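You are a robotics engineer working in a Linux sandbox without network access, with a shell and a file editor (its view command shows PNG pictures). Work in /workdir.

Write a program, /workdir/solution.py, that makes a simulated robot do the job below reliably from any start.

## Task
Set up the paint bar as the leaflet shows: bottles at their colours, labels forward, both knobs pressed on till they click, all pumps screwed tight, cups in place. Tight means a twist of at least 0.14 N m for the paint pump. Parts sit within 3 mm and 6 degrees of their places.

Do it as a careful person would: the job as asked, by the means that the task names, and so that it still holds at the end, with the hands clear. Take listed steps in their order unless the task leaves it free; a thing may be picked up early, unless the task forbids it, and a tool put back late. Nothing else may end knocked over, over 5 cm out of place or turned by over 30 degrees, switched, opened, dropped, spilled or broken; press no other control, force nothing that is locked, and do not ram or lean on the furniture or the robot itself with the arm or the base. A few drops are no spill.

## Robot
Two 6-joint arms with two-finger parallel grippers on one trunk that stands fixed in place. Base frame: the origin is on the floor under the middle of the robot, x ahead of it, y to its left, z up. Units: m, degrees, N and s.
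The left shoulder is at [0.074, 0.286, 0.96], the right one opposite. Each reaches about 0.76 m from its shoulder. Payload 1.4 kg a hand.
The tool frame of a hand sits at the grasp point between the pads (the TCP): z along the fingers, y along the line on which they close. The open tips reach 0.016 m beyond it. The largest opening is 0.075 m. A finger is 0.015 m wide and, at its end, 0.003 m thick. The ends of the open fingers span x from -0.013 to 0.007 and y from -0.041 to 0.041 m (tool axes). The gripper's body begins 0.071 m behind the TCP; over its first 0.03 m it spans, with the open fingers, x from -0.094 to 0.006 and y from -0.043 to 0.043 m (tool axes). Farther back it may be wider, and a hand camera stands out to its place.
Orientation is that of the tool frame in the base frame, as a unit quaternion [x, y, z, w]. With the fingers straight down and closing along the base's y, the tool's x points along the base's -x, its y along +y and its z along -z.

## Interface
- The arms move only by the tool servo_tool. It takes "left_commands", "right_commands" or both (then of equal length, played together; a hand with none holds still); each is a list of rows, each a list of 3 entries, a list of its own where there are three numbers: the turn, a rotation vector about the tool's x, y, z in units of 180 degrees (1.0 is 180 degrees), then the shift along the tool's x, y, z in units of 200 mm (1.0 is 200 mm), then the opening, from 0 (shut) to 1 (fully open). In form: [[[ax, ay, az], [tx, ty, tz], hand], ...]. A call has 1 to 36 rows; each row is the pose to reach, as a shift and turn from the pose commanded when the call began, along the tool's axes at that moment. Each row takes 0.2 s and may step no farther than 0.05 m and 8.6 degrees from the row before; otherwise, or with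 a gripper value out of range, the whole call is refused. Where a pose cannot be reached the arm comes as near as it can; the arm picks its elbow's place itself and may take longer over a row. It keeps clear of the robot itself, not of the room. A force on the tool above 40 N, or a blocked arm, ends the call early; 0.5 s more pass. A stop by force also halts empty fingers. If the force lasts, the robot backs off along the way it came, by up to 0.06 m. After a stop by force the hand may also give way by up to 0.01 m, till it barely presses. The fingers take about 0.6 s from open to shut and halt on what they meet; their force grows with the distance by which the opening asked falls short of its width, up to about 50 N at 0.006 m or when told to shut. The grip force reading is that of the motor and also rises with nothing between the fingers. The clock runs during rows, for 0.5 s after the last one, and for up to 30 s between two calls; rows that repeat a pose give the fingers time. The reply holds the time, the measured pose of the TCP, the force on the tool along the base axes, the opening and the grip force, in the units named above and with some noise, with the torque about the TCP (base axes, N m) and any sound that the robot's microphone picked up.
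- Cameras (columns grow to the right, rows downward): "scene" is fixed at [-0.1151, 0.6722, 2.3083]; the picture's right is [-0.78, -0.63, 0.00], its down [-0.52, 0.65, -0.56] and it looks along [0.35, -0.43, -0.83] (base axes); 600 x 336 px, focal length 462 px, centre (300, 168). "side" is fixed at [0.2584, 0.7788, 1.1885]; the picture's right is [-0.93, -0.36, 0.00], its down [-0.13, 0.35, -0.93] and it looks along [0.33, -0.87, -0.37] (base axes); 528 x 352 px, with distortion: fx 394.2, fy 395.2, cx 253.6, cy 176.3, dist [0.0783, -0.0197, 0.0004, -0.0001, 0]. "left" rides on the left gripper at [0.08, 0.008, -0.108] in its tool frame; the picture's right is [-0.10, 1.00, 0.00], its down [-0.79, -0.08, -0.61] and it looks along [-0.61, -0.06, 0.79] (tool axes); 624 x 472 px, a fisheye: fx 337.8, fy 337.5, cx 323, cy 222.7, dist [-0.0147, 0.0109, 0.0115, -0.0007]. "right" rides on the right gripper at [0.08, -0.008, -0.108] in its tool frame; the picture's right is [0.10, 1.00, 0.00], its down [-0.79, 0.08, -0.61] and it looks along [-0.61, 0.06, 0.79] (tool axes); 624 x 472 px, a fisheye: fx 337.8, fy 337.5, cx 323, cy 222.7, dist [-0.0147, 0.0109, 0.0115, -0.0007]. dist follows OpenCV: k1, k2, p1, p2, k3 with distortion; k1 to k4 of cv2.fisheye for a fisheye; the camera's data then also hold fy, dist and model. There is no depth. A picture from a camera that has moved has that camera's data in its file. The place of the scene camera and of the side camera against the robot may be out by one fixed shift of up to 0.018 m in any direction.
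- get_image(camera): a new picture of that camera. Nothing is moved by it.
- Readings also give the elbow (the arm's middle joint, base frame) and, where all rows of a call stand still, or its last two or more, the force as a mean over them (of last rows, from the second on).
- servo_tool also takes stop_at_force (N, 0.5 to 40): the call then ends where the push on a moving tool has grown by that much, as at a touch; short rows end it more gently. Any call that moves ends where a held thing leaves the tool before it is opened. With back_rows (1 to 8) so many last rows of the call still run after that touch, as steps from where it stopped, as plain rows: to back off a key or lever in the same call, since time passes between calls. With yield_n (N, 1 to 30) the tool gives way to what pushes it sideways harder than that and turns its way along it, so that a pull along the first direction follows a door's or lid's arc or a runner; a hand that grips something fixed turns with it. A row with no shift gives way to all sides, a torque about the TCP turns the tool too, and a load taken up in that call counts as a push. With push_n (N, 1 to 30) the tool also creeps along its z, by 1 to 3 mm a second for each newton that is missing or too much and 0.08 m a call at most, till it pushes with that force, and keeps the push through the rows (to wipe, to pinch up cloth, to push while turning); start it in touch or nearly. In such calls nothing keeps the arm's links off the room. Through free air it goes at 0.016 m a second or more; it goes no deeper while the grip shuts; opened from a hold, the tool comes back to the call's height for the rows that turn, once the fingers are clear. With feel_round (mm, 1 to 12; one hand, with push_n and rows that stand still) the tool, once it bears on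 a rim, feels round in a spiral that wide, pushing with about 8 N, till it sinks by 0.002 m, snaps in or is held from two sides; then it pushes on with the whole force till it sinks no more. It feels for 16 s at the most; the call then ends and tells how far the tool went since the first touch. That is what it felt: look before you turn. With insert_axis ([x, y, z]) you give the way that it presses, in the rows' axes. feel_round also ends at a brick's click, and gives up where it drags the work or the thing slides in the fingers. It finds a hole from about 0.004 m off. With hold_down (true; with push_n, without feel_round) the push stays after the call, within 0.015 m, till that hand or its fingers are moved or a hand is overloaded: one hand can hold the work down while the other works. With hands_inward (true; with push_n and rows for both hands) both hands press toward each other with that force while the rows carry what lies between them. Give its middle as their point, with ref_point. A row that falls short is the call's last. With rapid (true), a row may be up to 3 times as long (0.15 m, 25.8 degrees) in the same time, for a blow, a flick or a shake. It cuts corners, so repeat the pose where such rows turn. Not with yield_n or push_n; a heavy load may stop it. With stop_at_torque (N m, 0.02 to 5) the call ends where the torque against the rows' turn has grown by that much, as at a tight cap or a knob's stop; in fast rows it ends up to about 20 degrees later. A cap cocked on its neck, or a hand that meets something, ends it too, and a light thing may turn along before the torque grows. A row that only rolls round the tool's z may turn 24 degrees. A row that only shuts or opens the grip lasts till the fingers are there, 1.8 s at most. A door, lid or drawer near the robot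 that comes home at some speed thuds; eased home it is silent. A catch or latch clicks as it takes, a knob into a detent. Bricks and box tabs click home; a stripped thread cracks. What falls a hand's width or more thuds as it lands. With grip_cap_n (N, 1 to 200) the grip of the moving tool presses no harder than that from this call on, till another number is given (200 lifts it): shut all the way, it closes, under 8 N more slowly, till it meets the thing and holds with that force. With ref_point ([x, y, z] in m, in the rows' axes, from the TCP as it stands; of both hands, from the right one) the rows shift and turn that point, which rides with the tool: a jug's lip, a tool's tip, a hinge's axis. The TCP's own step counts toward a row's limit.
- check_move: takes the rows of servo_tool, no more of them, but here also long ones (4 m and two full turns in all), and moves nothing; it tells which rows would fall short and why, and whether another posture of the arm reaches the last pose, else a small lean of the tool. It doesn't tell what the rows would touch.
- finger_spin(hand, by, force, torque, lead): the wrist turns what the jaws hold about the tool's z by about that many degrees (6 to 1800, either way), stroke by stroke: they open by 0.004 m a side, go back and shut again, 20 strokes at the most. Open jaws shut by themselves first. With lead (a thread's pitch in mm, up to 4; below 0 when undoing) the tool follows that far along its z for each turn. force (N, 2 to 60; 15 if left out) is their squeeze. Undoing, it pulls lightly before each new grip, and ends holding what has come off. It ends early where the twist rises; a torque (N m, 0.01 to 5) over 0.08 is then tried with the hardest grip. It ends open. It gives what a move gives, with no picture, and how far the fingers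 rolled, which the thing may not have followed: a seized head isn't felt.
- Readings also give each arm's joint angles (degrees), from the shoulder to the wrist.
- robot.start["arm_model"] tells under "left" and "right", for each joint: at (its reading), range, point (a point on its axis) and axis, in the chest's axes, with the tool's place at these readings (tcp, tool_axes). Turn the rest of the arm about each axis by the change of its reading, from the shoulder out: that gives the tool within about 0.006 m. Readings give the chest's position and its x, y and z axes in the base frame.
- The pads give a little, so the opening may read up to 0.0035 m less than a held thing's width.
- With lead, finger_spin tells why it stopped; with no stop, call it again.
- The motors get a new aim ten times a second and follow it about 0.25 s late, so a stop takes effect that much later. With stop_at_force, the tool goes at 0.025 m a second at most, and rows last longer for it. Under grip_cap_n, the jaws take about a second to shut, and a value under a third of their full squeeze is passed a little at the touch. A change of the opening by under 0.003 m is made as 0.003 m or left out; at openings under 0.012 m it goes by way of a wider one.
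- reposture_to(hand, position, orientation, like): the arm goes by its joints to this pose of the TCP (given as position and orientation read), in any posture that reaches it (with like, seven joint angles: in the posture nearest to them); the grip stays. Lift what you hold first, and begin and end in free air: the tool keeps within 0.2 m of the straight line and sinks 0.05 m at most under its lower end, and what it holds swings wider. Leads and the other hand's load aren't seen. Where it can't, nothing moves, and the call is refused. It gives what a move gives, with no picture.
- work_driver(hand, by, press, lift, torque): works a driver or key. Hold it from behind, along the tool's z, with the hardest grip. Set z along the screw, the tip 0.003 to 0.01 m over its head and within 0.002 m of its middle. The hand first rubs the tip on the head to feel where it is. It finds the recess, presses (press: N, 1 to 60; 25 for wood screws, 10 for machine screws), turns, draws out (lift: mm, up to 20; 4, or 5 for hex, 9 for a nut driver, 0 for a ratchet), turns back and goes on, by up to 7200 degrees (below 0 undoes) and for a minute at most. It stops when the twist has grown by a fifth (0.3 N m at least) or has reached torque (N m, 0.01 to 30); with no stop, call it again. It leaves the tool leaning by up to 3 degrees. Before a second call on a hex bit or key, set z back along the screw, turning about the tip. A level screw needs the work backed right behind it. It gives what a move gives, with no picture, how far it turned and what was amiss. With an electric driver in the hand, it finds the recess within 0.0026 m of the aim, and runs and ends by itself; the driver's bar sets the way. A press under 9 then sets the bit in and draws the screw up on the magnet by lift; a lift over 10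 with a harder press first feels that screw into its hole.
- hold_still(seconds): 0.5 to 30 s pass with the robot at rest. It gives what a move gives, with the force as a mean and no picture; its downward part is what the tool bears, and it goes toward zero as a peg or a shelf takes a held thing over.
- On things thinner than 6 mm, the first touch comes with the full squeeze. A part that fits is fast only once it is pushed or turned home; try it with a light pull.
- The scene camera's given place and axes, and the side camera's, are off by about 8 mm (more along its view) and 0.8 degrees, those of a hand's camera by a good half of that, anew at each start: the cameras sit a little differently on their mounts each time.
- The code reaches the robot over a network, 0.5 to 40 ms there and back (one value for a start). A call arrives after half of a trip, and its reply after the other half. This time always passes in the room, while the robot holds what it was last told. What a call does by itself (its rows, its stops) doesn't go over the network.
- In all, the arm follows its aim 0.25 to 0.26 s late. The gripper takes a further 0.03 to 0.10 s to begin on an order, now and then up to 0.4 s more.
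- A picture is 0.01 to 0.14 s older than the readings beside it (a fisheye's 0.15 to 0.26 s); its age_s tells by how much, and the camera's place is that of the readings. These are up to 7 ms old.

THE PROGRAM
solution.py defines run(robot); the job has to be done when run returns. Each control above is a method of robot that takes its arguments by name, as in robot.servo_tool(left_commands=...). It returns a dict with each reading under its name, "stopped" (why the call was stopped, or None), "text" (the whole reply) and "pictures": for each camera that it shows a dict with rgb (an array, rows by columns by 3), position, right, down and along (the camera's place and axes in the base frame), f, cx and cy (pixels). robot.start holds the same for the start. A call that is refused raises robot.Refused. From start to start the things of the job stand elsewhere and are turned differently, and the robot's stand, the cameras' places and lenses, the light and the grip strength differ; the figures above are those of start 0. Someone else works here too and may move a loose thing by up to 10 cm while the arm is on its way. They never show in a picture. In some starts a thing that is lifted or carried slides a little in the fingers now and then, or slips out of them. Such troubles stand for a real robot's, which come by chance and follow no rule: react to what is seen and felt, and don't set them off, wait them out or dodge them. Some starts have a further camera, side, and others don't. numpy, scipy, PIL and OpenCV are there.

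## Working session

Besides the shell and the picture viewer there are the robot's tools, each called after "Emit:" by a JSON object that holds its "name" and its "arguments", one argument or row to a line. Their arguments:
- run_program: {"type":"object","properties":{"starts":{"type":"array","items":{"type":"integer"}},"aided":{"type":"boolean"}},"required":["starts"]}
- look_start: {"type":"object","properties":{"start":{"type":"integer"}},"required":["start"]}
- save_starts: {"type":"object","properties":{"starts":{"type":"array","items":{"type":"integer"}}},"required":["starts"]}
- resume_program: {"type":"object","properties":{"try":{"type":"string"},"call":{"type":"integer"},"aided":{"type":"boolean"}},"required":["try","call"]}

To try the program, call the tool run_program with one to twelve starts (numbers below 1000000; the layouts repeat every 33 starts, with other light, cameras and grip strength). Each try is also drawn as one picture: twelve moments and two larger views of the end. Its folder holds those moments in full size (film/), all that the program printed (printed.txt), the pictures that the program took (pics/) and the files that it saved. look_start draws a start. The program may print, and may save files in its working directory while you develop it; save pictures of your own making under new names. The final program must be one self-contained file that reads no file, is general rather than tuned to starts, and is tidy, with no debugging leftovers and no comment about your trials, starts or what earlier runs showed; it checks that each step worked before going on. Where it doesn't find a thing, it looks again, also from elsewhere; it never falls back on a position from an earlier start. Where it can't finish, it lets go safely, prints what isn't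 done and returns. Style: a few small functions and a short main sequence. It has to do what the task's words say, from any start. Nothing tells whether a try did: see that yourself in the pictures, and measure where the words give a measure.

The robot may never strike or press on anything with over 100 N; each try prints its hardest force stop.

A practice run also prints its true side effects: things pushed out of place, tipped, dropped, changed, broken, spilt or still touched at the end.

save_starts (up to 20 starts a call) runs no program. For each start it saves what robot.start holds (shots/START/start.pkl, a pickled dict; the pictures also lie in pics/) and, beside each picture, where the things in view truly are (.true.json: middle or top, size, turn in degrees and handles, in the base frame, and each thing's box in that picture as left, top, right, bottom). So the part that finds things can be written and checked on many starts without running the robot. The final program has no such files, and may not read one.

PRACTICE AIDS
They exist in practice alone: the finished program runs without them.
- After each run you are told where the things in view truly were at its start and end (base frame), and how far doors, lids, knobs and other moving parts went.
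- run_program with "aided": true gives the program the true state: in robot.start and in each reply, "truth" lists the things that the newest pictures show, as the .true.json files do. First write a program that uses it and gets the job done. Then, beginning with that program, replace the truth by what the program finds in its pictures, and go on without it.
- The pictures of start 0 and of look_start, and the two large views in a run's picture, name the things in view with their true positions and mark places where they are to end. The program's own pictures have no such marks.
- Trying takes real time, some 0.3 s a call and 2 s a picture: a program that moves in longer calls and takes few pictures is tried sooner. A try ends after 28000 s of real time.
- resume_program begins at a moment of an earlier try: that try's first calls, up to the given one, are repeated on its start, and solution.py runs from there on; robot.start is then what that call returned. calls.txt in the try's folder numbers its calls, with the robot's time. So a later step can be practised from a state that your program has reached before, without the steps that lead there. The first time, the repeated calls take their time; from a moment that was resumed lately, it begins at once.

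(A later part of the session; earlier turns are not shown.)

View /workdir/w/a.png

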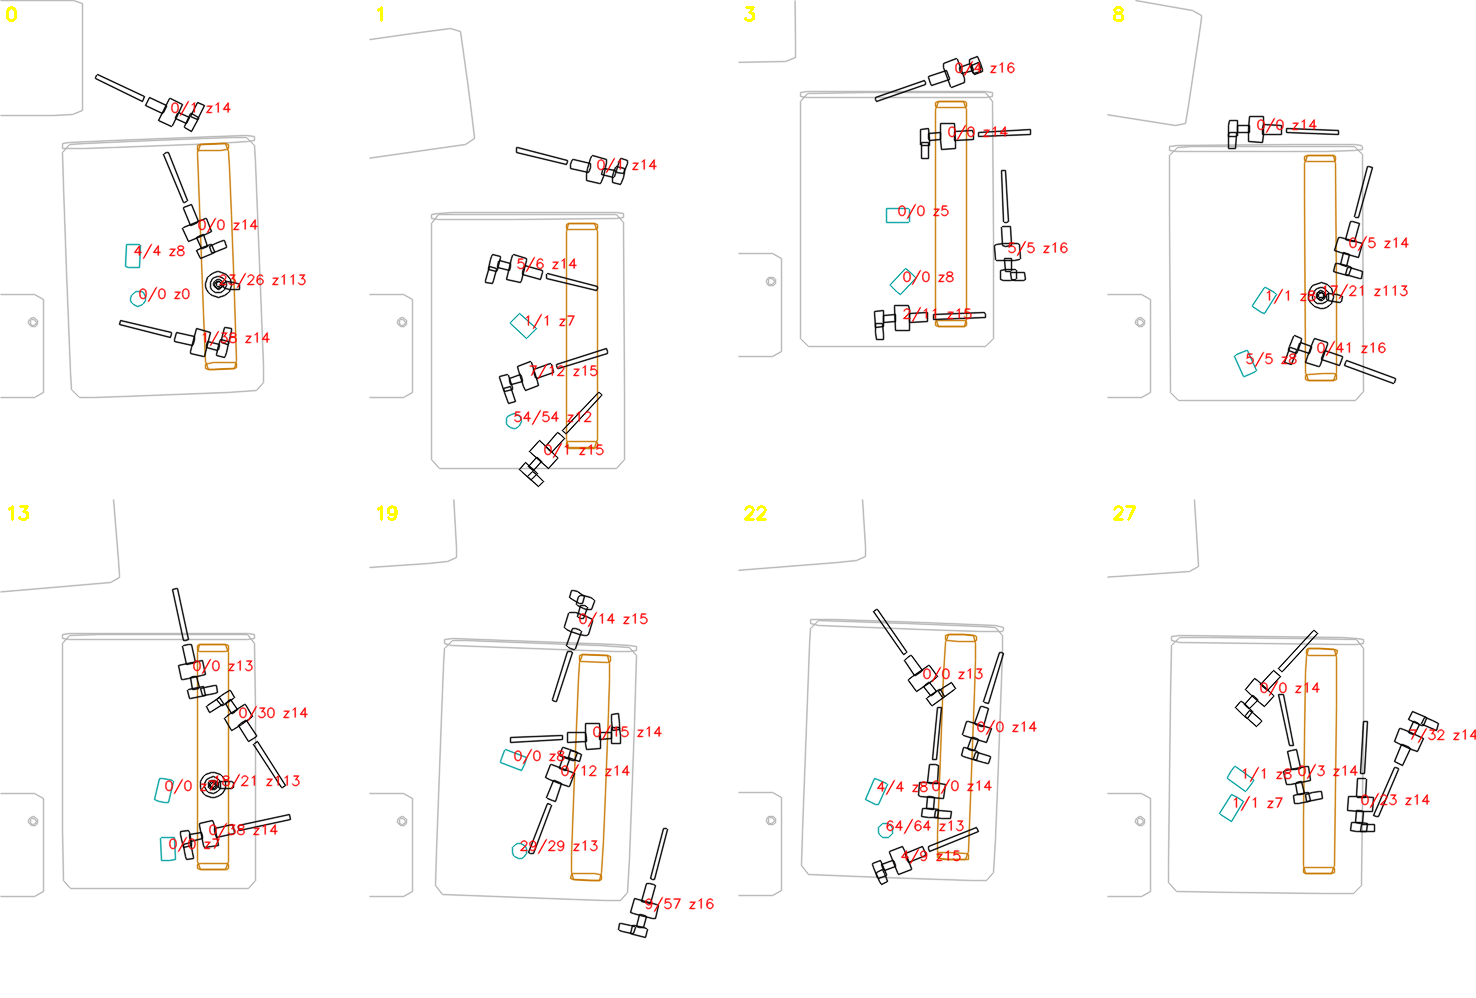

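```bash
cd /workdir; ls; wc -l src/*.py; cat src/00_head.py src/10_geometry.py src/20_shapes.py
```

```text
pics
runs
shots
solution.py
src
start0
w
   12 src/00_head.py
  155 src/10_geometry.py
   39 src/15_paints.py
  163 src/20_shapes.py
   81 src/22_body.py
   31 src/25_kinds.py
  135 src/30_views.py
  111 src/40_belief.py
   87 src/50_finding.py
   98 src/55_arm.py
  161 src/60_world.py
   43 src/65_grips.py
   14 src/68_seats.py
  176 src/70_planning.py
 1306 total
"""Sets up the paint bar in the leaflet's order: bottles, neck plate, knobs, pumps, cup rail, cups."""
from collections import namedtuple
from functools import cached_property

import cv2
import numpy as np
from scipy.sparse.csgraph import dijkstra
from scipy.spatial.distance import cdist
from scipy.spatial.transform import Rotation

cv2.setNumThreads(1)

# ---------------------------------------------------------------- poses

UP = np.array([0.0, 0.0, 1.0])
rad, deg, norm = np.radians, np.degrees, np.linalg.norm


def unit(v):
    return v / np.maximum(norm(v, axis=-1, keepdims=True), 1e-12)


def wrap(angle, period=2 * np.pi):
    return (angle + period / 2) % period - period / 2


def rot(axis, angle):
    """Rotation matrices about the x (0), y (1) or z (2) axis."""
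    angle = np.asarray(angle, float)
    i, j = (axis + 1) % 3, (axis + 2) % 3
    R = np.zeros(angle.shape + (3, 3))
    R[..., axis, axis] = 1
    R[..., i, i] = R[..., j, j] = np.cos(angle)
    R[..., j, i] = np.sin(angle)
    R[..., i, j] = -np.sin(angle)
    return R


def pose(R=np.eye(3), p=(0, 0, 0)):
    R, p = np.asarray(R, float), np.asarray(p, float)
    T = np.zeros(np.broadcast_shapes(R.shape[:-2], p.shape[:-1]) + (4, 4))
    T[..., :3, :3], T[..., :3, 3], T[..., 3, 3] = R, p, 1
    return T


def at(x=0.0, y=0.0, z=0.0, yaw=0.0):
    return pose(rot(2, yaw), np.stack(np.broadcast_arrays(x, y, z), -1))


def inv(T):
    R = np.swapaxes(T[..., :3, :3], -1, -2)
    return pose(R, -(R @ T[..., :3, 3:])[..., 0])


def apply(T, points):
    """Points (n, 3) under one pose or many: (..., n, 3)."""
    points = np.asarray(points, float)
    shift = T[..., :3, 3] if points.ndim == 1 else T[..., None, :3, 3]
    return points @ np.swapaxes(T[..., :3, :3], -1, -2) + shift


def shifted(T, by):
    return pose(T[..., :3, :3], T[..., :3, 3] + by)


def rotvec(R):
    return Rotation.from_matrix(R[..., :3, :3]).as_rotvec()


def nudged(T, step):
    """T turned about its own origin by step[:3] and shifted by step[3:], both in outer axes."""
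    return pose(Rotation.from_rotvec(step[..., :3]).as_matrix() @ T[..., :3, :3], T[..., :3, 3] + step[..., 3:])


def gap(A, B):
    """The step that nudges A into B."""
    return np.concatenate([rotvec(B[..., :3, :3] @ np.swapaxes(A[..., :3, :3], -1, -2)), (B - A)[..., :3, 3]], -1)


def between(A, B, shares):
    return nudged(A, np.outer(shares, gap(A, B)))


def heading(T):
    return np.arctan2(T[..., 1, 0], T[..., 0, 0])


def lean(T):
    return np.arccos(np.clip(T[..., 2, 2], -1, 1))


def grid(*axes):
    return [a.ravel() for a in np.meshgrid(*axes, indexing="ij")]


# ---------------------------------------------------------------- the arms' kinematics

SIDES = {"left": 1, "right": -1}
UPPER_ARM, FOREARM, ELBOW_BEND, WRIST = 0.264, 0.2522, rad(13.76), 0.0738
TCP_FROM_WRIST = np.array([0.044, 0.0, 0.1664])
JOINT_MIN = rad([-125, -60, 24, -88, -88, -118])
JOINT_MAX = rad([125, 118, 160, 88, 88, 118])


def shoulder(side):
    return np.array([0.06, 0.3 * SIDES[side], 0.96])


def chain(side, q):
    """The six joints' axes, a point on each, and the tool's pose."""
    q1, q2, q3, q4, q5, q6 = np.moveaxis(np.asarray(q, float), -1, 0)
    turret = rot(2, q1)
    wrist = turret @ rot(1, q2 + q3 + q4)
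    tool = wrist @ rot(0, q5) @ rot(2, q6)
    p2 = shoulder(side) + 0.02 * turret[..., 0]
    p3 = p2 + UPPER_ARM * (turret @ rot(1, q2))[..., 2]
    p4 = p3 + FOREARM * (turret @ rot(1, q2 + q3 - ELBOW_BEND))[..., 2]
    p5 = p4 + WRIST * wrist[..., 2]
    across = turret[..., 1]
    axes = np.stack([turret[..., 2], across, across, across, wrist[..., 0], tool[..., 2]], -2)
    points = np.stack([shoulder(side) + 0 * p2, p2, p3, p4, p5, p5], -2)
    return axes, points, pose(tool, p5 + tool @ TCP_FROM_WRIST)


def forward(side, q):
    return chain(side, q)[2]


def inverse(side, T):
    """Joint angles, elbow up; out of reach shows as an elbow below its range."""
    centre = T[..., :3, 3] - T[..., :3, :3] @ TCP_FROM_WRIST - shoulder(side)
    q1 = np.arctan2(centre[..., 1], centre[..., 0])
    M = rot(2, -q1) @ T[..., :3, :3]
    pitch = (np.arctan2(M[..., 0, 2], M[..., 2, 2]) + 0.3) % (2 * np.pi) - 0.3
    out = norm(centre[..., :2], axis=-1) - 0.02 - WRIST * np.sin(pitch)
    high = centre[..., 2] - WRIST * np.cos(pitch)
    cosine = (out ** 2 + high ** 2 - UPPER_ARM ** 2 - FOREARM ** 2) / (2 * UPPER_ARM * FOREARM)
    bend = np.where(cosine < 1, np.arccos(np.clip(cosine, -1, 1)), -np.sqrt(2 * abs(cosine - 1)))
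    q2 = np.arctan2(out, high) - np.arctan2(FOREARM * np.sin(bend), UPPER_ARM + FOREARM * np.cos(bend))
    q3 = bend + ELBOW_BEND
    q5 = -np.arcsin(np.clip(M[..., 1, 2], -1, 1))
    return np.stack([q1, q2, q3, pitch - q2 - q3, q5, np.arctan2(M[..., 1, 0], M[..., 1, 1])], -1)


def joint_room(q):
    return np.minimum(q - JOINT_MIN, JOINT_MAX - q).min(-1)


def jacobian(side, q, point):
    """How a frame at this point of the hand is nudged by each joint: (6, 6)."""
    axes, points, _ = chain(side, q)
    return np.concatenate([axes, np.cross(axes, point - points)], 1).T


def weight_torques(side, q):
    """About what each joint has to hold of the arm's own weight."""
    axes, points, tool = chain(side, q)
    centres = np.r_[(points[1:5] + points[2:]) / 2, [apply(tool, (-0.04, 0, -0.1))]]
    moments = np.cross(centres[:, None] - points, -9.8 * UP) * np.array([1.4, 1.0, 0.45, 0.35, 0.75])[:, None, None]
    return np.tril((moments * axes).sum(-1), 1).sum(0)


def tool_pose(p, azimuth, tilt=0.0, roll=0.0):
    """Fingers down, then tilted to point towards the azimuth, then rolled."""
    return pose(rot(2, azimuth) @ rot(1, np.pi - np.asarray(tilt)) @ rot(2, roll), p)


# ---------------------------------------------------------------- shapes of the things

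class Prism:
    """An upright prism over a rounded rectangle, sized in millimetres. With no height it is a
    mark on a face: a patch of paint or, with no paint, the rim of a hollow."""

    def __init__(self, paint, length, width, z0, z1, x=0.0, y=0.0, corner=0.0, flare=0.0, crisp=False):
        self.paint, self.crisp = paint, crisp
        self.middle, self.half = np.array([x, y]) / 1e3, np.array([length, width]) / 2e3
        self.z0, self.z1, self.corner, self.flare = z0 / 1e3, z1 / 1e3, corner / 1e3, flare / 2e3
        self.round = self.corner >= self.half.min()
        self.rim, self.normals = self.outline()

    def support(self, normals):
        return self.middle + np.sign(normals) * (self.half - self.corner) + self.corner * normals

    def outline(self):
        if self.round:
            angles = np.linspace(0, 2 * np.pi, int(12 + 900 * self.corner), endpoint=False)
            normals = np.stack([np.cos(angles), np.sin(angles)], 1)
            return self.middle + self.corner * normals, normals
        points, normals = [], []
        for normal in np.array([[1.0, 0], [0, 1], [-1, 0], [0, -1]]):
            along = normal[::-1] * (self.half - self.corner)
            count = int(1 + 25 * np.sqrt(2 * norm(along)))
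            points += [self.middle + normal * self.half + s * along for s in (np.arange(count) + 0.5) * 2 / count - 1]
            normals += [normal] * count
        return np.array(points), np.array(normals)

    def ring(self, z, grow=0.0):
        spread = grow + self.flare * (z - self.z0) / max(self.z1 - self.z0, 1e-9)
        return np.c_[self.rim + spread * self.normals, np.full(len(self.rim), z)]

    def limbs(self, eye):
        """The two upright outlines as seen from the eye: points, tangents, outward normals."""
        slope = self.flare / (self.z1 - self.z0)
        shares = (np.arange(count := int(2 + 130 * (self.z1 - self.z0))) + 0.5) / count
        for turn in (1, -1):
            foot = self.middle
            for _ in range(3):
                sight = eye[:2] - foot
                tilt = np.clip(slope * (eye[2] - self.z0) / max(norm(sight), 1e-6), -1, 1)
                normal = rot(2, turn * np.arccos(tilt))[:2, :2] @ unit(sight)
                foot = self.support(normal)
            up = np.r_[self.flare * normal, self.z1 - self.z0]
            if abs(tilt) < 0.9:
                yield np.r_[foot, self.z0] + np.outer(shares, up), unit(up), np.r_[normal, 0]

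    def edges(self, eye):
        """What the eye sees of it: (points, tangents, outward directions, paint inside or None)."""
        out = np.c_[self.normals, 0 * self.normals[:, 0]]
        along = np.cross(UP, out)
        if self.z0 == self.z1:
            if eye[2] > self.z1:
                yield self.ring(self.z1), along, out if self.paint else -out, self.paint
            return
        for z, way in ((self.z1, UP), (self.z0, -UP)):
            points = self.ring(z)
            wall = ((eye - points) * (out - UP * self.flare / (self.z1 - self.z0))).sum(1) > 0
            if (eye - points[0]) @ way <= 0:
                yield points[wall], along[wall], way, self.paint
                continue
            yield points[~wall], along[~wall], out[~wall], self.paint
            if self.crisp and z == self.z1:
                wall &= (unit(eye - points) * out).sum(1) * (self.z1 - self.z0) > 0.007 * norm(eye - points, axis=1)
                yield points[wall], along[wall], out[wall], None
        for limb in self.limbs(eye):
            yield *limb, self.paint

    def distance(self, points):
        flare = self.flare * np.clip((points[..., 2] - self.z0) / (self.z1 - self.z0), 0, 1)
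        d = abs(points[..., :2] - self.middle) - (self.half - self.corner)
        side = norm(np.maximum(d, 0), axis=-1) + np.minimum(d.max(-1), 0) - self.corner - flare
        end = np.maximum(self.z0 - points[..., 2], points[..., 2] - self.z1)
        return np.hypot(np.maximum(side, 0), np.maximum(end, 0)) + np.minimum(np.maximum(side, end), 0)

    def hides(self, eye, points):
        """Which of the points lie behind it, seen from the eye."""
        ray = points - eye + 1e-9
        half = self.half - 0.0005 - (0 if self.round else 0.3 * self.corner)
        low, high = np.r_[self.middle - half, self.z0 + 0.0005], np.r_[self.middle + half, self.z1 - 0.0005]
        a, b = (low - eye) / ray, (high - eye) / ray
        enter, leave = np.minimum(a, b).max(1), np.maximum(a, b).min(1)
        if self.round:
            square = (ray[:, :2] ** 2).sum(1)
            nearest = ray[:, :2] @ (self.middle - eye[:2]) / square
            miss = norm(eye[:2] + nearest[:, None] * ray[:, :2] - self.middle, axis=1)
            chord = np.sqrt(np.maximum(half[0] ** 2 - miss ** 2, 0) / square)
            enter, leave = np.maximum(enter, nearest - chord), np.minimum(leave, nearest + chord)
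        return np.maximum(enter, 0) < np.minimum(leave, 1)


def rod(paint, width, z0, z1, x=0.0, y=0.0, flare=0.0):
    return Prism(paint, width, width, z0, z1, x, y, width / 2, flare)


class Shape:
    """Solids and marks make the outline that is sought in pictures; bulges only take up room."""

    def __init__(self, solids, marks=(), bulges=()):
        self.solids, self.marks, self.bulk = solids, marks, (*solids, *bulges)
        self.skin = corners = np.concatenate([s.ring(z)[::2] for s in self.bulk for z in np.linspace(s.z0, s.z1, int(2 + 25 * (s.z1 - s.z0)))])
        self.centre = (corners.min(0) + corners.max(0)) / 2
        self.half = (corners.max(0) - corners.min(0)) / 2

    def edges(self, eye):
        parts = [e for prism in (*self.solids, *self.marks) for e in prism.edges(eye)]
        points, tangents, outwards = (np.concatenate([np.broadcast_to(e[k], e[0].shape) for e in parts]) for k in range(3))
        paints = np.concatenate([np.full(len(e[0]), PAINT.get(e[3], -1)) for e in parts])
        return points, tangents, outwards, paints

    def distance(self, points):
        return np.min([s.distance(points) for s in self.bulk], 0)

    def hides(self, eye, points):
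        return np.any([s.hides(eye, points) for s in self.solids], 0)


class Fingers:
    """The outline of the two fingers as the hand's own camera sees it."""

    LINES = (((5.2, 3.5, 14), (5.2, 6.35, -2), (0, 1, 0), 8), ((5.2, 6.7, -8), (5.3, 19.05, -38), (0, 1, 0), 8),
             ((-4.8, 0, 13), (-11.8, 0, 6), (0, -1, 0), 8), ((-19.7, 0.3, -2), (-40.5, 1.7, -25), (0, -1, 0), 8),
             ((5.2, 0.7, 15.7), (5.2, 2, 15.7), (0.5, 0, 1), 2))

    def __init__(self, width):
        self.width, self.centre, self.half = width, np.zeros(3), np.zeros(3)

    def edges(self, eye):
        rows = [np.array([(a + share * np.subtract(b, a)) / 1e3 + (0, self.width / 2, 0), unit(np.subtract(b, a)), out]) * (1, way, 1)
                for a, b, out, count in self.LINES for share in np.linspace(0.12, 0.88, count) for way in (1, -1)]
        return *np.swapaxes(rows, 0, 1), np.full(len(rows), PAINT["black"])

    def hides(self, eye, points):
        return np.zeros(len(points), bool)


COLOURS = ("white", "yellow", "red", "blue")
STATIONS = (-99, -33, 33, 99)
POSTS = (-143, 143)
BACK_ROW, FRONT_ROW = 31, -27.5

BASE = Shape(
    [Prism("wood", 312, 134, 2, 24, crisp=True)]
    + [rod("steel", width, z0, z1, x, BACK_ROW) for x in POSTS for width, z0, z1 in ((11.6, 24, 117.5), (7.7, 117.5, 151))],
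    [Prism(None, 49.4, 49.4, 24, 24, x, BACK_ROW) for x in STATIONS]
    + [Prism(None, 262, 48.6, 24, 24, 0, FRONT_ROW)]
    + [Prism(colour, 40, 10.4, 24, 24, x, -59) for colour, x in zip(COLOURS, STATIONS)])
BOTTLES = {colour: Shape([Prism(colour, 47.2, 47.2, 0, 106, corner=3), rod(colour, 22, 106, 136)], [rod(None, 18, 136, 136)])
           for colour in COLOURS}
PLATE = Shape([Prism("wood", 306, 42, 0, 8, crisp=True)],
              [rod(None, 28, 8, 8, x) for x in STATIONS] + [rod(None, 8.4, 8, 8, x) for x in POSTS])
RAIL = Shape([Prism("slate", 260, 46, 0, 16, crisp=True)], [rod(None, 34, 16, 16, x) for x in STATIONS])
CUP = Shape([rod("cup", 30, 0, 31.5, flare=8.6)])
KNOB = Shape([rod("teal", 18.4, -14.5, 14.5)])
PUMP = Shape([rod("white", 6, -107.5, -40), rod("white", 12, -33, -9), rod("black", 33, -9, 9),
              rod("black", 9, 9, 24.5), rod("black", 21, 24.5, 35.3)], bulges=[Prism("black", 20, 9, 26, 35, 17.5)])
RACK = Shape([Prism("wood", 292, 40, 97.5, 105, crisp=True)] + [Prism("wood", 8, 40, 0, 97.5, x) for x in (-142, 142)],
             [rod(None, 15.4, 105, 105, x) for x in (-109, -36.3, 36.3, 109)])
TRAY = Shape([Prism("tray", 330, 250, 0, 6, crisp=True), Prism("wood", 8, 250, 6, 16, 163)])
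LEAFLET = Shape([Prism("white", 300, 424, -2, 0, 150, crisp=True)])
```

```bash
cd /workdir; cat src/22_body.py src/25_kinds.py src/55_arm.py
```

```text
# ---------------------------------------------------------------- the robot's own bulk, as balls

def string_of_balls(a, b, radius, count):
    return np.c_[np.linspace(a, b, count), np.full(count, radius)] / 1e3


FINGER_BALLS = np.concatenate([
    string_of_balls((6 - radius, radius, z), (back + radius, radius, z), radius, count)
    for z, back, radius, count in ((14, -5, 2, 2), (8, -12, 2.5, 3), (1, -19, 3, 4), (-8, -28, 4, 4),
                                   (-19, -39, 6.5, 4), (-33, -54, 9.5, 4), (-52, -94, 13, 4))])
HAND_BALLS = np.concatenate(
    [string_of_balls((-12, y, -76), (-76, y, -76), 21, 3) for y in (-28, 0, 28)]
    + [string_of_balls((-44, 0, -112), (-44, 0, -166), 33, 3), string_of_balls((10, 0, -108), (60, 0, -122), 18, 3),
       string_of_balls((84, -8, -118), (84, 8, -118), 20, 2)])


def hand_balls(width):
    """Centres in the tool frame, and radii."""
    finger = FINGER_BALLS + np.multiply.outer(width, (0, 0.5, 0, 0))[..., None, :]
    body = np.broadcast_to(HAND_BALLS, finger.shape[:-2] + HAND_BALLS.shape)
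    return np.concatenate([finger, finger * (1, -1, 1, 1), body], -2)


def arm_balls(side, q, width):
    """Centres of the balls of the hand and the arm at these joint angles, and their radii."""
    axes, points, tool = chain(side, q)
    hand = hand_balls(width)
    elbow, wrist, centre = points[..., 2, :], points[..., 3, :], points[..., 4, :]
    links = [(centre - share * axes[..., 4, :], 0.034) for share in (0.035, 0.065)] + [((wrist + centre) / 2, 0.04)]
    links += [(wrist + share * (elbow - wrist), 0.045) for share in np.linspace(0, 1, 6)]
    links += [(elbow + share * (points[..., 1, :] - elbow), 0.05) for share in (0.2, 0.4)]
    centres = np.concatenate([apply(tool, hand[..., :3]), np.stack([link[0] for link in links], -2)], -2)
    return centres, np.r_[hand_balls(0)[:, 3], [link[1] for link in links]]


class Balls:
    """An arm as something that is in the way or hides things."""

    def __init__(self, centres, radii):
        self.centres, self.radii = centres, radii
        low, high = (centres - radii[:, None]).min(0), (centres + radii[:, None]).max(0)
        self.centre, self.half = (low + high) / 2, (high - low) / 2

    def distance(self, points):
        return (cdist(points, self.centres) - self.radii).min(-1)

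    def hides(self, eye, points):
        rays, centres = points - eye, self.centres - eye
        along = np.clip(rays @ centres.T / (rays ** 2).sum(1)[:, None], 0, 1)
        return (norm(along[..., None] * rays[:, None] - centres, axis=-1) < self.radii + 0.001).any(1)


TRUNK = Shape([Prism(None, 400, 960, 500, 905, -45)] + [rod(None, 150, 905, 1030, 60, 300 * way) for way in SIDES.values()])
TABLE_TOP = Shape([Prism(None, 1000, 2400, -60, 0, 500)])
ROOMY = 0.04


def clearance(solids, centres, radii=0.0):
    """How far each ball is from the solids, up to what counts as roomy."""
    flat, reach = centres.reshape(-1, 3), np.broadcast_to(radii, centres.shape[:-1]).ravel()
    free = np.full(len(flat), ROOMY)
    for shape, T in solids:
        near = np.flatnonzero(abs(flat[:, 2] - apply(T, shape.centre)[2]) < abs(T[2, :3]) @ shape.half + reach + ROOMY)
        local = apply(inv(T), flat[near])
        close = (abs(local - shape.centre) - shape.half).max(1) < reach[near] + free[near]
        if close.any():
            near = near[close]
            free[near] = np.minimum(free[near], shape.distance(local[close]) - reach[near])
    return free.reshape(centres.shape[:-1])


def unhidden(eye, points, solids):
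    """Which of the points the eye sees past the solids."""
    seen = np.ones(len(points), bool)
    for shape, T in solids:
        rays, centre = points[seen] - eye, apply(T, shape.centre) - eye
        if (norm(np.cross(unit(rays), centre), axis=1) < norm(shape.half)).any():
            seen[seen] = ~shape.hides(apply(inv(T), eye), apply(inv(T), points[seen]))
    return seen


def turns(count, span=360):
    return at(yaw=rad(span) * np.arange(count) / count)


def lying(z, lean=90):
    return pose(rot(1, rad(lean)), (0, 0, z))


# A kind of thing: how many there are, groups of poses in which it may rest (but for x and y), a point that
# shows a telling paint, how many places to try, the edge support that proves it, how far it may lean
# (degrees), and how far to the left of the base it is laid out.
Kind = namedtuple("Kind", "shape number rests key seeds proof lean sides")
TABLE, TRAY_TOP = 0.74, 0.746
STANDING = at(z=0.743)
LEFT, RIGHT, MIDDLE = (0.0, 0.62), (-0.62, -0.08), (-0.25, 0.25)
KINDS = {
    "base": Kind(BASE, 1, [turns(72) @ at(z=TABLE)], ((33, -59, 24), "red"), 250, 0.4, 0.05, MIDDLE),
    "left tray": Kind(TRAY, 1, [turns(1) @ at(z=TABLE)], ((0, 0, 6), "tray"), 2000, 0.2, 0.05, (0.15, 0.5)),
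    "right tray": Kind(TRAY, 1, [turns(1) @ at(z=TABLE)], ((0, 0, 6), "tray"), 2000, 0.2, 0.05, (-0.5, -0.15)),
    "rack": Kind(RACK, 1, [turns(36, 180) @ at(z=TRAY_TOP)], ((0, 0, 105), "wood"), 1200, 0.33, 0.2, RIGHT),
    **{colour: Kind(BOTTLES[colour], 1, [turns(6, 90) @ STANDING], ((0, 0, 80), colour), 1500 if colour == "white" else 200, 0.3, 0.5, LEFT)
       for colour in COLOURS[::-1]},
    "plate": Kind(PLATE, 1, [turns(36, 180) @ at(z=0.753)], ((0, 0, 8), "wood"), 1500, 0.35, 1, RIGHT),
    "rail": Kind(RAIL, 1, [turns(36, 180) @ STANDING], ((0, 0, 16), "slate"), 900, 0.35, 1.5, (-0.15, 0.6)),
    "leaflet": Kind(LEAFLET, 1, [turns(1) @ lying(TABLE, -65)], ((10, 0, 0), "white"), 2000, 0.2, 4, MIDDLE),
    "cup": Kind(CUP, 4, [turns(1) @ STANDING], ((0, 0, 20), "cup"), 3000, 0.4, 3, LEFT),
    "knob": Kind(KNOB, 2, [turns(9, 180) @ lying(0.754), turns(1) @ at(z=0.76)], ((0, 0, 0), "teal"), 150, 0.5, 2, RIGHT),
    "pump": Kind(PUMP, 4, [turns(36) @ lying(0.76), turns(1) @ at(z=0.86), turns(6) @ lying(0.856, 15)], ((0, 0, 0), "black"), 500, 0.33, 5, RIGHT),
}


# ---------------------------------------------------------------- driving an arm

WIDEST = 0.075


def read_tool(reply, side):
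    return pose(Rotation.from_quat(reply[side + "_orientation"]).as_matrix(), reply[side + "_position"])


def read_camera(picture):
    return pose(np.transpose([picture["right"], picture["down"], picture["along"]]), picture["position"])


class Arm:
    """Poses are true poses in the room; q are joint angles as the arm reads them."""

    def __init__(self, robot, belief, side):
        self.robot, self.side, self.load, self.opening, self.tables = robot, side, None, WIDEST, []
        reading = read_tool(robot.start, side)
        self.mount = inv(reading) @ read_camera(robot.start["pictures"][side])
        self.joints = Joints(belief, side, inverse(side, reading))
        self.camera = Frame(belief, self.joints, self.mount, spread(0.3, 4))
        self.read(robot.start)

    @property
    def pose(self):
        return self.joints.pose

    def read(self, reply):
        self.reply, self.reading, self.width = reply, read_tool(reply, self.side), reply[self.side + "_width"]
        self.force = np.array(reply.get(self.side + "_mean force", reply[self.side + "_contact_force"]))
        self.joints.stand_at(inverse(self.side, self.reading))
        return reply["stopped"] if "stopped" in reply else None

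    def balls(self, q=None, width=None):
        q, width = self.joints.q if q is None else q, self.width if width is None else width
        centres, radii = arm_balls(self.side, q + self.joints.bias, width)
        return apply(self.joints.foot, centres), radii

    def play(self, path, **options):
        """Runs one row for each of these joint readings. Gives why it was stopped, if it was."""
        steps = inv(self.reading) @ forward(self.side, path)
        rows = [[(rotvec(step) / np.pi).tolist(), (step[:3, 3] / 0.2).tolist(), self.opening / WIDEST] for step in steps]
        return self.read(self.robot.servo_tool(**{self.side + "_commands": rows}, **options))

    def pause(self, rows=1, **options):
        return self.play([self.joints.q] * rows, **options)

    def follow(self, path, pace=0.04, **options):
        """Goes along a dense path, at most the pace (m) a row, starting and stopping gently."""
        while len(path):
            path = np.r_[[self.joints.q], path]
            tools = forward(self.side, path)
            steps = gap(tools[:-1], tools[1:])
            turn = min(rad(8), 4 * pace)
            way = np.r_[0, np.cumsum(np.maximum(norm(steps[:, :3], axis=1) / turn, norm(steps[:, 3:], axis=1) / pace) + 1e-9)]
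            end = np.searchsorted(way, 22, "right") - 1
            time = np.linspace(0, 1, int(1.3 * way[end]) + 2)[1:]
            marks = way[end] * (time - 0.3 * np.sin(2 * np.pi * time) / (2 * np.pi))
            stopped = self.play(np.transpose([np.interp(marks, way, joint) for joint in path.T]), **options)
            path = path[end + 1:]
            if stopped:
                return stopped

    def line(self, T):
        """The path on which the tool goes straight to a pose."""
        step = gap(self.pose, T)
        return self.joints.solve(between(self.pose, T, np.linspace(0, 1, int(100 * norm(step[3:]) + 30 * norm(step[:3])) + 2)[1:]))

    def glide(self, T, pace=0.02, **options):
        return self.follow(self.line(T), pace, **options)

    def settle(self, aim, within=0.001, tries=4):
        """Nudges the tool till it stands at the pose that aim() gives."""
        for _ in range(tries):
            step = gap(self.pose, aim())
            if norm(step[3:]) + 0.03 * norm(step[:3]) < within:
                break
            self.glide(aim())

    def grip(self, opening, force=200):
        self.opening = np.clip(opening, 0, WIDEST)
        self.pause(grip_cap_n=force)

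    def snap(self, picture=None):
        """A view of the hand's camera."""
        if picture is None:
            self.pause()
            picture = self.robot.get_image(camera=self.side)["pictures"][self.side]
            self.joints.stand_at(inverse(self.side, read_camera(picture) @ inv(self.mount)))
        view = View(picture, self.width, self.camera.local)
        if len(self.tables) < 9:
            self.tables.append(table_colour(view.rgb))
        view.arm, view.q, view.lag, view.camera = self, self.joints.q, self.joints.lag, self.camera.pose
        view.table = np.median(self.tables, 0)
        return view
```

```bash
cd /workdir; cat src/60_world.py src/65_grips.py src/68_seats.py
```

```text
# ---------------------------------------------------------------- the world as the robot knows it

class Thing(Frame):
    def __init__(self, belief, name, T, cov):
        super().__init__(belief, None, T, cov)
        self.name, self.kind, self.shape, self.signs = name, KINDS[name], KINDS[name].shape, np.zeros(1)

    @property
    def middle(self):
        return apply(self.pose, self.shape.centre)

    def proved_by(self, found):
        return found.count and found.support > self.kind.proof + 0.5 / np.sqrt(found.count)

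    def read_signs(self, view, others):
        """Gathers signs of which way round it lies."""
        if self.name in SIGNS:
            ways, sign = SIGNS[self.name]
            self.signs = self.signs + np.array([sign(view, T, others) for T in self.pose @ ways])

    def orient(self):
        """Takes the likeliest way round."""
        if best := np.argmax(self.signs):
            self.local, self.signs = self.local @ SIGNS[self.name][0][best], np.roll(self.signs, -best)


class World:
    def __init__(self, robot):
        self.belief, self.things, self.edge, self.rng = Belief(), [], 0.2, np.random.default_rng(0)
        self.arms = [Arm(robot, self.belief, side) for side in SIDES]

    def named(self, *names):
        return [thing for thing in self.things if thing.name in names]

    @property
    def base(self):
        return self.named("base")[0]

    def solids(self, *without):
        """Shapes and poses of the things and arms."""
        return [(each.shape, each.pose) for each in self.things if each not in without] + [
            (Balls(*arm.balls()), np.eye(4)) for arm in self.arms if arm not in without]

    def obstacles(self, *without):
        return self.solids(*without) + [(TRUNK, np.eye(4)), (TABLE_TOP, at(self.edge, 0, TABLE if self.things else 0.9))]

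    def floor(self, points):
        """The height of the tray or table under the points."""
        trays = [(abs(apply(inv(tray.pose), points)[..., :2]) < TRAY.half[:2]).all(-1) for tray in self.named("left tray", "right tray")]
        return np.where(np.any(trays, 0), TRAY_TOP, TABLE)

    def snap(self, arm):
        view = arm.snap()
        view.screens = self.solids(arm, *self.things)
        return view

    def gauge_fingers(self, view):
        """Learns from a view where the fingers are against the camera."""
        arm = view.arm
        view.camera, free, view.free = arm.camera.pose, view.free, np.ones_like(view.free)
        slope = arm.joints.slope(arm.pose[:3, 3]) - arm.camera.slope(arm.pose[:3, 3])
        doubt = self.belief.doubt(slope) + spread(0.05, 0.2)
        self.belief.absorb(slope, doubt, fit(view, Fingers(arm.width), arm.pose, doubt))
        view.free = free

    def match(self, view, thing):
        """Fits a thing to a view, and corrects all that is believed if it is there."""
        eye = view.arm.camera
        view.camera = eye.pose
        slope = thing.slope(thing.pose[:3, 3]) - eye.slope(thing.pose[:3, 3])
        doubt = self.belief.doubt(slope) + spread(0.04, 0.15)
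        others = view.screens + self.solids(thing, *self.arms)
        found = fit(view, thing.shape, thing.pose, doubt, others)
        if thing.proved_by(found):
            self.belief.absorb(slope, doubt, found)
            view.camera = eye.pose
            thing.read_signs(view, others)
        return found

    def recall(self, views, things=()):
        """Goes through earlier views again, with what has been learnt since."""
        for view in views:
            joints = view.arm.joints
            now = joints.q, joints.lag
            joints.stand_at(view.q, view.lag)
            for thing in things:
                self.match(view, thing)
            view.camera, eye = view.arm.camera.pose, view.arm.camera.pose[:3, 3]
            view.doubt = self.belief.doubt(view.arm.camera.slope(eye) - sum(base.slope(eye) for base in self.named("base")))
            joints.stand_at(*now)

    def best_views(self, views, shape, T, others, count):
        """The views that show most of a shape, nearness counted in."""
        points = apply(T, shape.skin[::1 + len(shape.skin) // 24])
        worths = [view.sees(points, view.screens + others).mean() / norm(view.camera[:3, 3] - points.mean(0)) ** 2 for view in views]
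        return [views[k] for k in np.argsort(worths)[:-count - 1:-1] if worths[k] > 1]

    def weigh(self, views, name, T):
        """Refines a hunch in the views that show it best. Gives the evidence for it, its pose and doubt."""
        kind, others, evidence = KINDS[name], self.solids(*self.arms), 0.0
        shift, turn = 6 + 60 * norm(kind.shape.half), 3 + 0.2 / norm(kind.shape.half)
        if name in COLOURS:
            T = shifted(T, UP * (self.floor(T[:3, 3]) - T[2, 3]))
        trial = Thing(Belief(), name, T, spread((kind.lean, kind.lean, turn), (shift, shift, min(4, 2 * kind.lean + 0.2))))
        for rank, view in enumerate(self.best_views(views, kind.shape, T, others, 4)):
            lever = np.eye(6)
            lever[3:, :3] = np.cross(np.eye(3), T[:3, 3] - view.camera[:3, 3]).T
            doubt = trial.belief.cov + lever @ view.doubt @ lever.T + spread(0.1, 0.5)
            found = fit(view, kind.shape, trial.pose, doubt, view.screens + others)
            if trial.proved_by(found):
                trial.belief.absorb(np.eye(6), doubt, found)
            evidence += (found.support - kind.proof) * np.sqrt(found.count)
            if rank and evidence < 0:
                break
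        return evidence, trial.pose, trial.belief.cov

    def search(self, views, name, area):
        """Adds the things of a kind that the views show within the area (x0, x1, y0, y1) and that are not known yet."""
        kind, known = KINDS[name], -1
        while known < (known := len(self.named(name))) < kind.number:
            spots = np.stack(grid(np.arange(*area[:2], 0.005), np.arange(*area[2:], 0.005)), 1)
            for twin in self.named(name):
                spots = spots[norm(spots - twin.pose[:2, 3], axis=1) > 0.022]
            guesses = [T for rests in kind.rests for T in hunches(views, kind, rests, spots, 3 + 2 * (kind.number - known))]
            verdicts = [self.weigh(views, name, T) for T in guesses if self.vacant(kind.shape, T, 0.008)]
            verdicts = sorted((each for each in verdicts if self.vacant(kind.shape, each[1], 0.004)), key=lambda each: -each[0])
            for evidence, T, cov in verdicts:
                if len(self.named(name)) < kind.number and evidence > max(1.5, 0.7 * verdicts[0][0]) and self.vacant(kind.shape, T, 0.004):
                    thing = Thing(self.belief, name, T, 4 * cov)
                    self.things.append(thing)
                    self.recall(self.best_views(views, kind.shape, T, self.solids(thing, *self.arms), 7), [thing])
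                    thing.orient()

    def vacant(self, shape, T, depth):
        """Whether a shape would stand free of the known things, but for this depth."""
        cores = apply(T, np.array([np.r_[s.middle, (s.z0 + s.z1) / 2] for s in shape.solids]))
        points = np.r_[apply(T, shape.skin), cores]
        return all(thing.shape.distance(apply(inv(thing.pose), points)).min() > -depth
                   for thing in self.things if "tray" not in thing.name and thing.name != "rack")

    def find_all(self, views):
        """Seeks what is missing in a survey's views; the base comes first, for it tells where the cameras truly were."""
        for view in views:
            view.table = np.median(view.arm.tables, 0)
        self.recall(views)
        central = sorted(views, key=lambda view: norm(view.pixels(np.array([0.5, 0.0, TABLE])) - (320, 100)))
        for view in central:
            if not self.named("base"):
                self.search([view], "base", (0.25, 0.8, -0.4, 0.5))
        self.recall(central, [self.base])
        self.recall(views)
        xs = np.arange(0.1, 0.5, 0.004)
        across = np.stack(grid(xs, np.linspace(-0.5, 0.5, 60), [TABLE]), 1)
        shares = agreement(views, across, PAINT["table"]).reshape(len(xs), -1).mean(1)
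        self.edge = xs[np.argmax(shares > shares.max() / 2)]
        for name, kind in KINDS.items():
            if len(self.named(name)) < kind.number:
                self.recall(views)
                self.search(views, name, (self.edge, 0.85, *self.base.pose[1, 3] + np.array(kind.sides)))


# ---------------------------------------------------------------- ways to hold the things

GRIP = np.dtype([("pose", float, (4, 4)), ("width", float), ("opening", float), ("cost", float), ("final", bool)])
ROUND = np.arange(0, 360, 10)


def grips(point, depth, width, opening, azimuths, tilts, rolls=(0, 180), best=0, cost=0.0, final=True):
    """Grips in a thing's own axes (mm, degrees), with the finger tips this deep past the point.
    The point is turned by each azimuth. Those that are not final only serve to lay the thing elsewhere."""
    azimuth, tilt, roll = grid(azimuths, tilts, rolls)
    found = np.zeros(len(tilt), GRIP)
    points = rot(2, rad(azimuth)) @ np.array(point) / 1e3
    found["pose"] = tool_pose(points, rad(azimuth), rad(tilt), rad(roll)) @ at(z=depth / 1e3 - 0.016)
    found["width"], found["opening"], found["final"] = width / 1e3, opening / 1e3, final
    found["cost"] = cost + abs(tilt - best) / 60
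    return found


def usable(shape, *families):
    """The grips in which the hand, but for its finger tips, is clear of the thing."""
    found = np.concatenate(families)
    balls = hand_balls(found["width"] + 0.004)
    free = clearance([(shape, np.eye(4))], apply(found["pose"], balls[..., :3]), balls[..., 3])
    return found[((free > 0.0005) | (balls[..., 2] > 0.004)).all(1)]


GRIPS = {
    "base": usable(BASE, *[grips((way * BACK_ROW, 0, 24), 9, 16.6, 42, [90 * way], (0, 15, 30, 45)) for way in (1, -1)],
                   *[grips((x, way * 61.4, 24), 9, 11.3, 36, [90 - 90 * way], (0, 15, 30, 45), cost=0.5) for way in (1, -1) for x in (33, -33)]),
    **{colour: usable(BOTTLES[colour], *[grips((0, 0, 121), 10, 22, 50, ROUND, [tilt], best=20) for tilt in (0, 15, 30, 45, 60, 75, 88)])
       for colour in COLOURS},
    "plate": usable(PLATE, grips((0, 0, 4), 5, 42, 62, (0, 180), (0, 10, 20, 30, 45))),
    "knob": usable(KNOB, grips((0, 0, 4), 5, 18.4, 38, ROUND, np.arange(0, 140, 15), best=45)),
    "pump": usable(PUMP, grips((0, 0, 0), 8, 33, 55, ROUND, np.arange(0, 130, 10), best=30),
                   *[grips((0, 0, z), 5, width, 28, ROUND, np.arange(50, 140, 20), best=90, cost=1, final=False)
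                     for z, width in ((-25, 12), (-55, 6), (-80, 6), (-100, 6))]),
    "rail": usable(RAIL, grips((0, 0, 10), 4, 46, 66, (0, 180), (0, 15, 30, 45)),
                   grips((0, 0, 16), 6, 32, 46, (90, 270), (0, 15, 30, 45), cost=0.2),
                   *[grips((x, y, 16), 6, 6, 22, (0, 180), (0, 15), cost=0.5) for x in (33, -33) for y in (20, -20)]),
    "cup": usable(CUP, grips((-18.6, 0, 31), 10, 1.5, 18, ROUND, [8], (90, 270), best=8)),
}


# Where each thing belongs on the base: its poses there, and how far it sinks into its seat.
Seat = namedtuple("Seat", "poses depth")
POCKET_FLOOR, RECESS_FLOOR = 0.010, 0.016
STATION_XS, POST_XS = np.array(STATIONS) / 1e3, np.array(POSTS) / 1e3
SEATS = {
    **{colour: [Seat(at([x], BACK_ROW / 1e3, POCKET_FLOOR), 0.024 - POCKET_FLOOR)] for colour, x in zip(COLOURS, STATION_XS)},
    "plate": [Seat(at(0, BACK_ROW / 1e3, 0.1175) @ turns(2), 0.0335)],
    "knob": [Seat(at(x, BACK_ROW / 1e3, 0.1405) @ turns(36), 0.025) for x in POST_XS],
    "pump": [Seat(at(x, BACK_ROW / 1e3, 0.146) @ turns(36), 0.107) for x in STATION_XS],
    "rail": [Seat(at(0, FRONT_ROW / 1e3, RECESS_FLOOR) @ turns(2), 0.024 - RECESS_FLOOR)],
    "cup": [Seat(at(x, FRONT_ROW / 1e3, RECESS_FLOOR + 0.008) @ turns(12), 0.008) for x in STATION_XS],
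}
```

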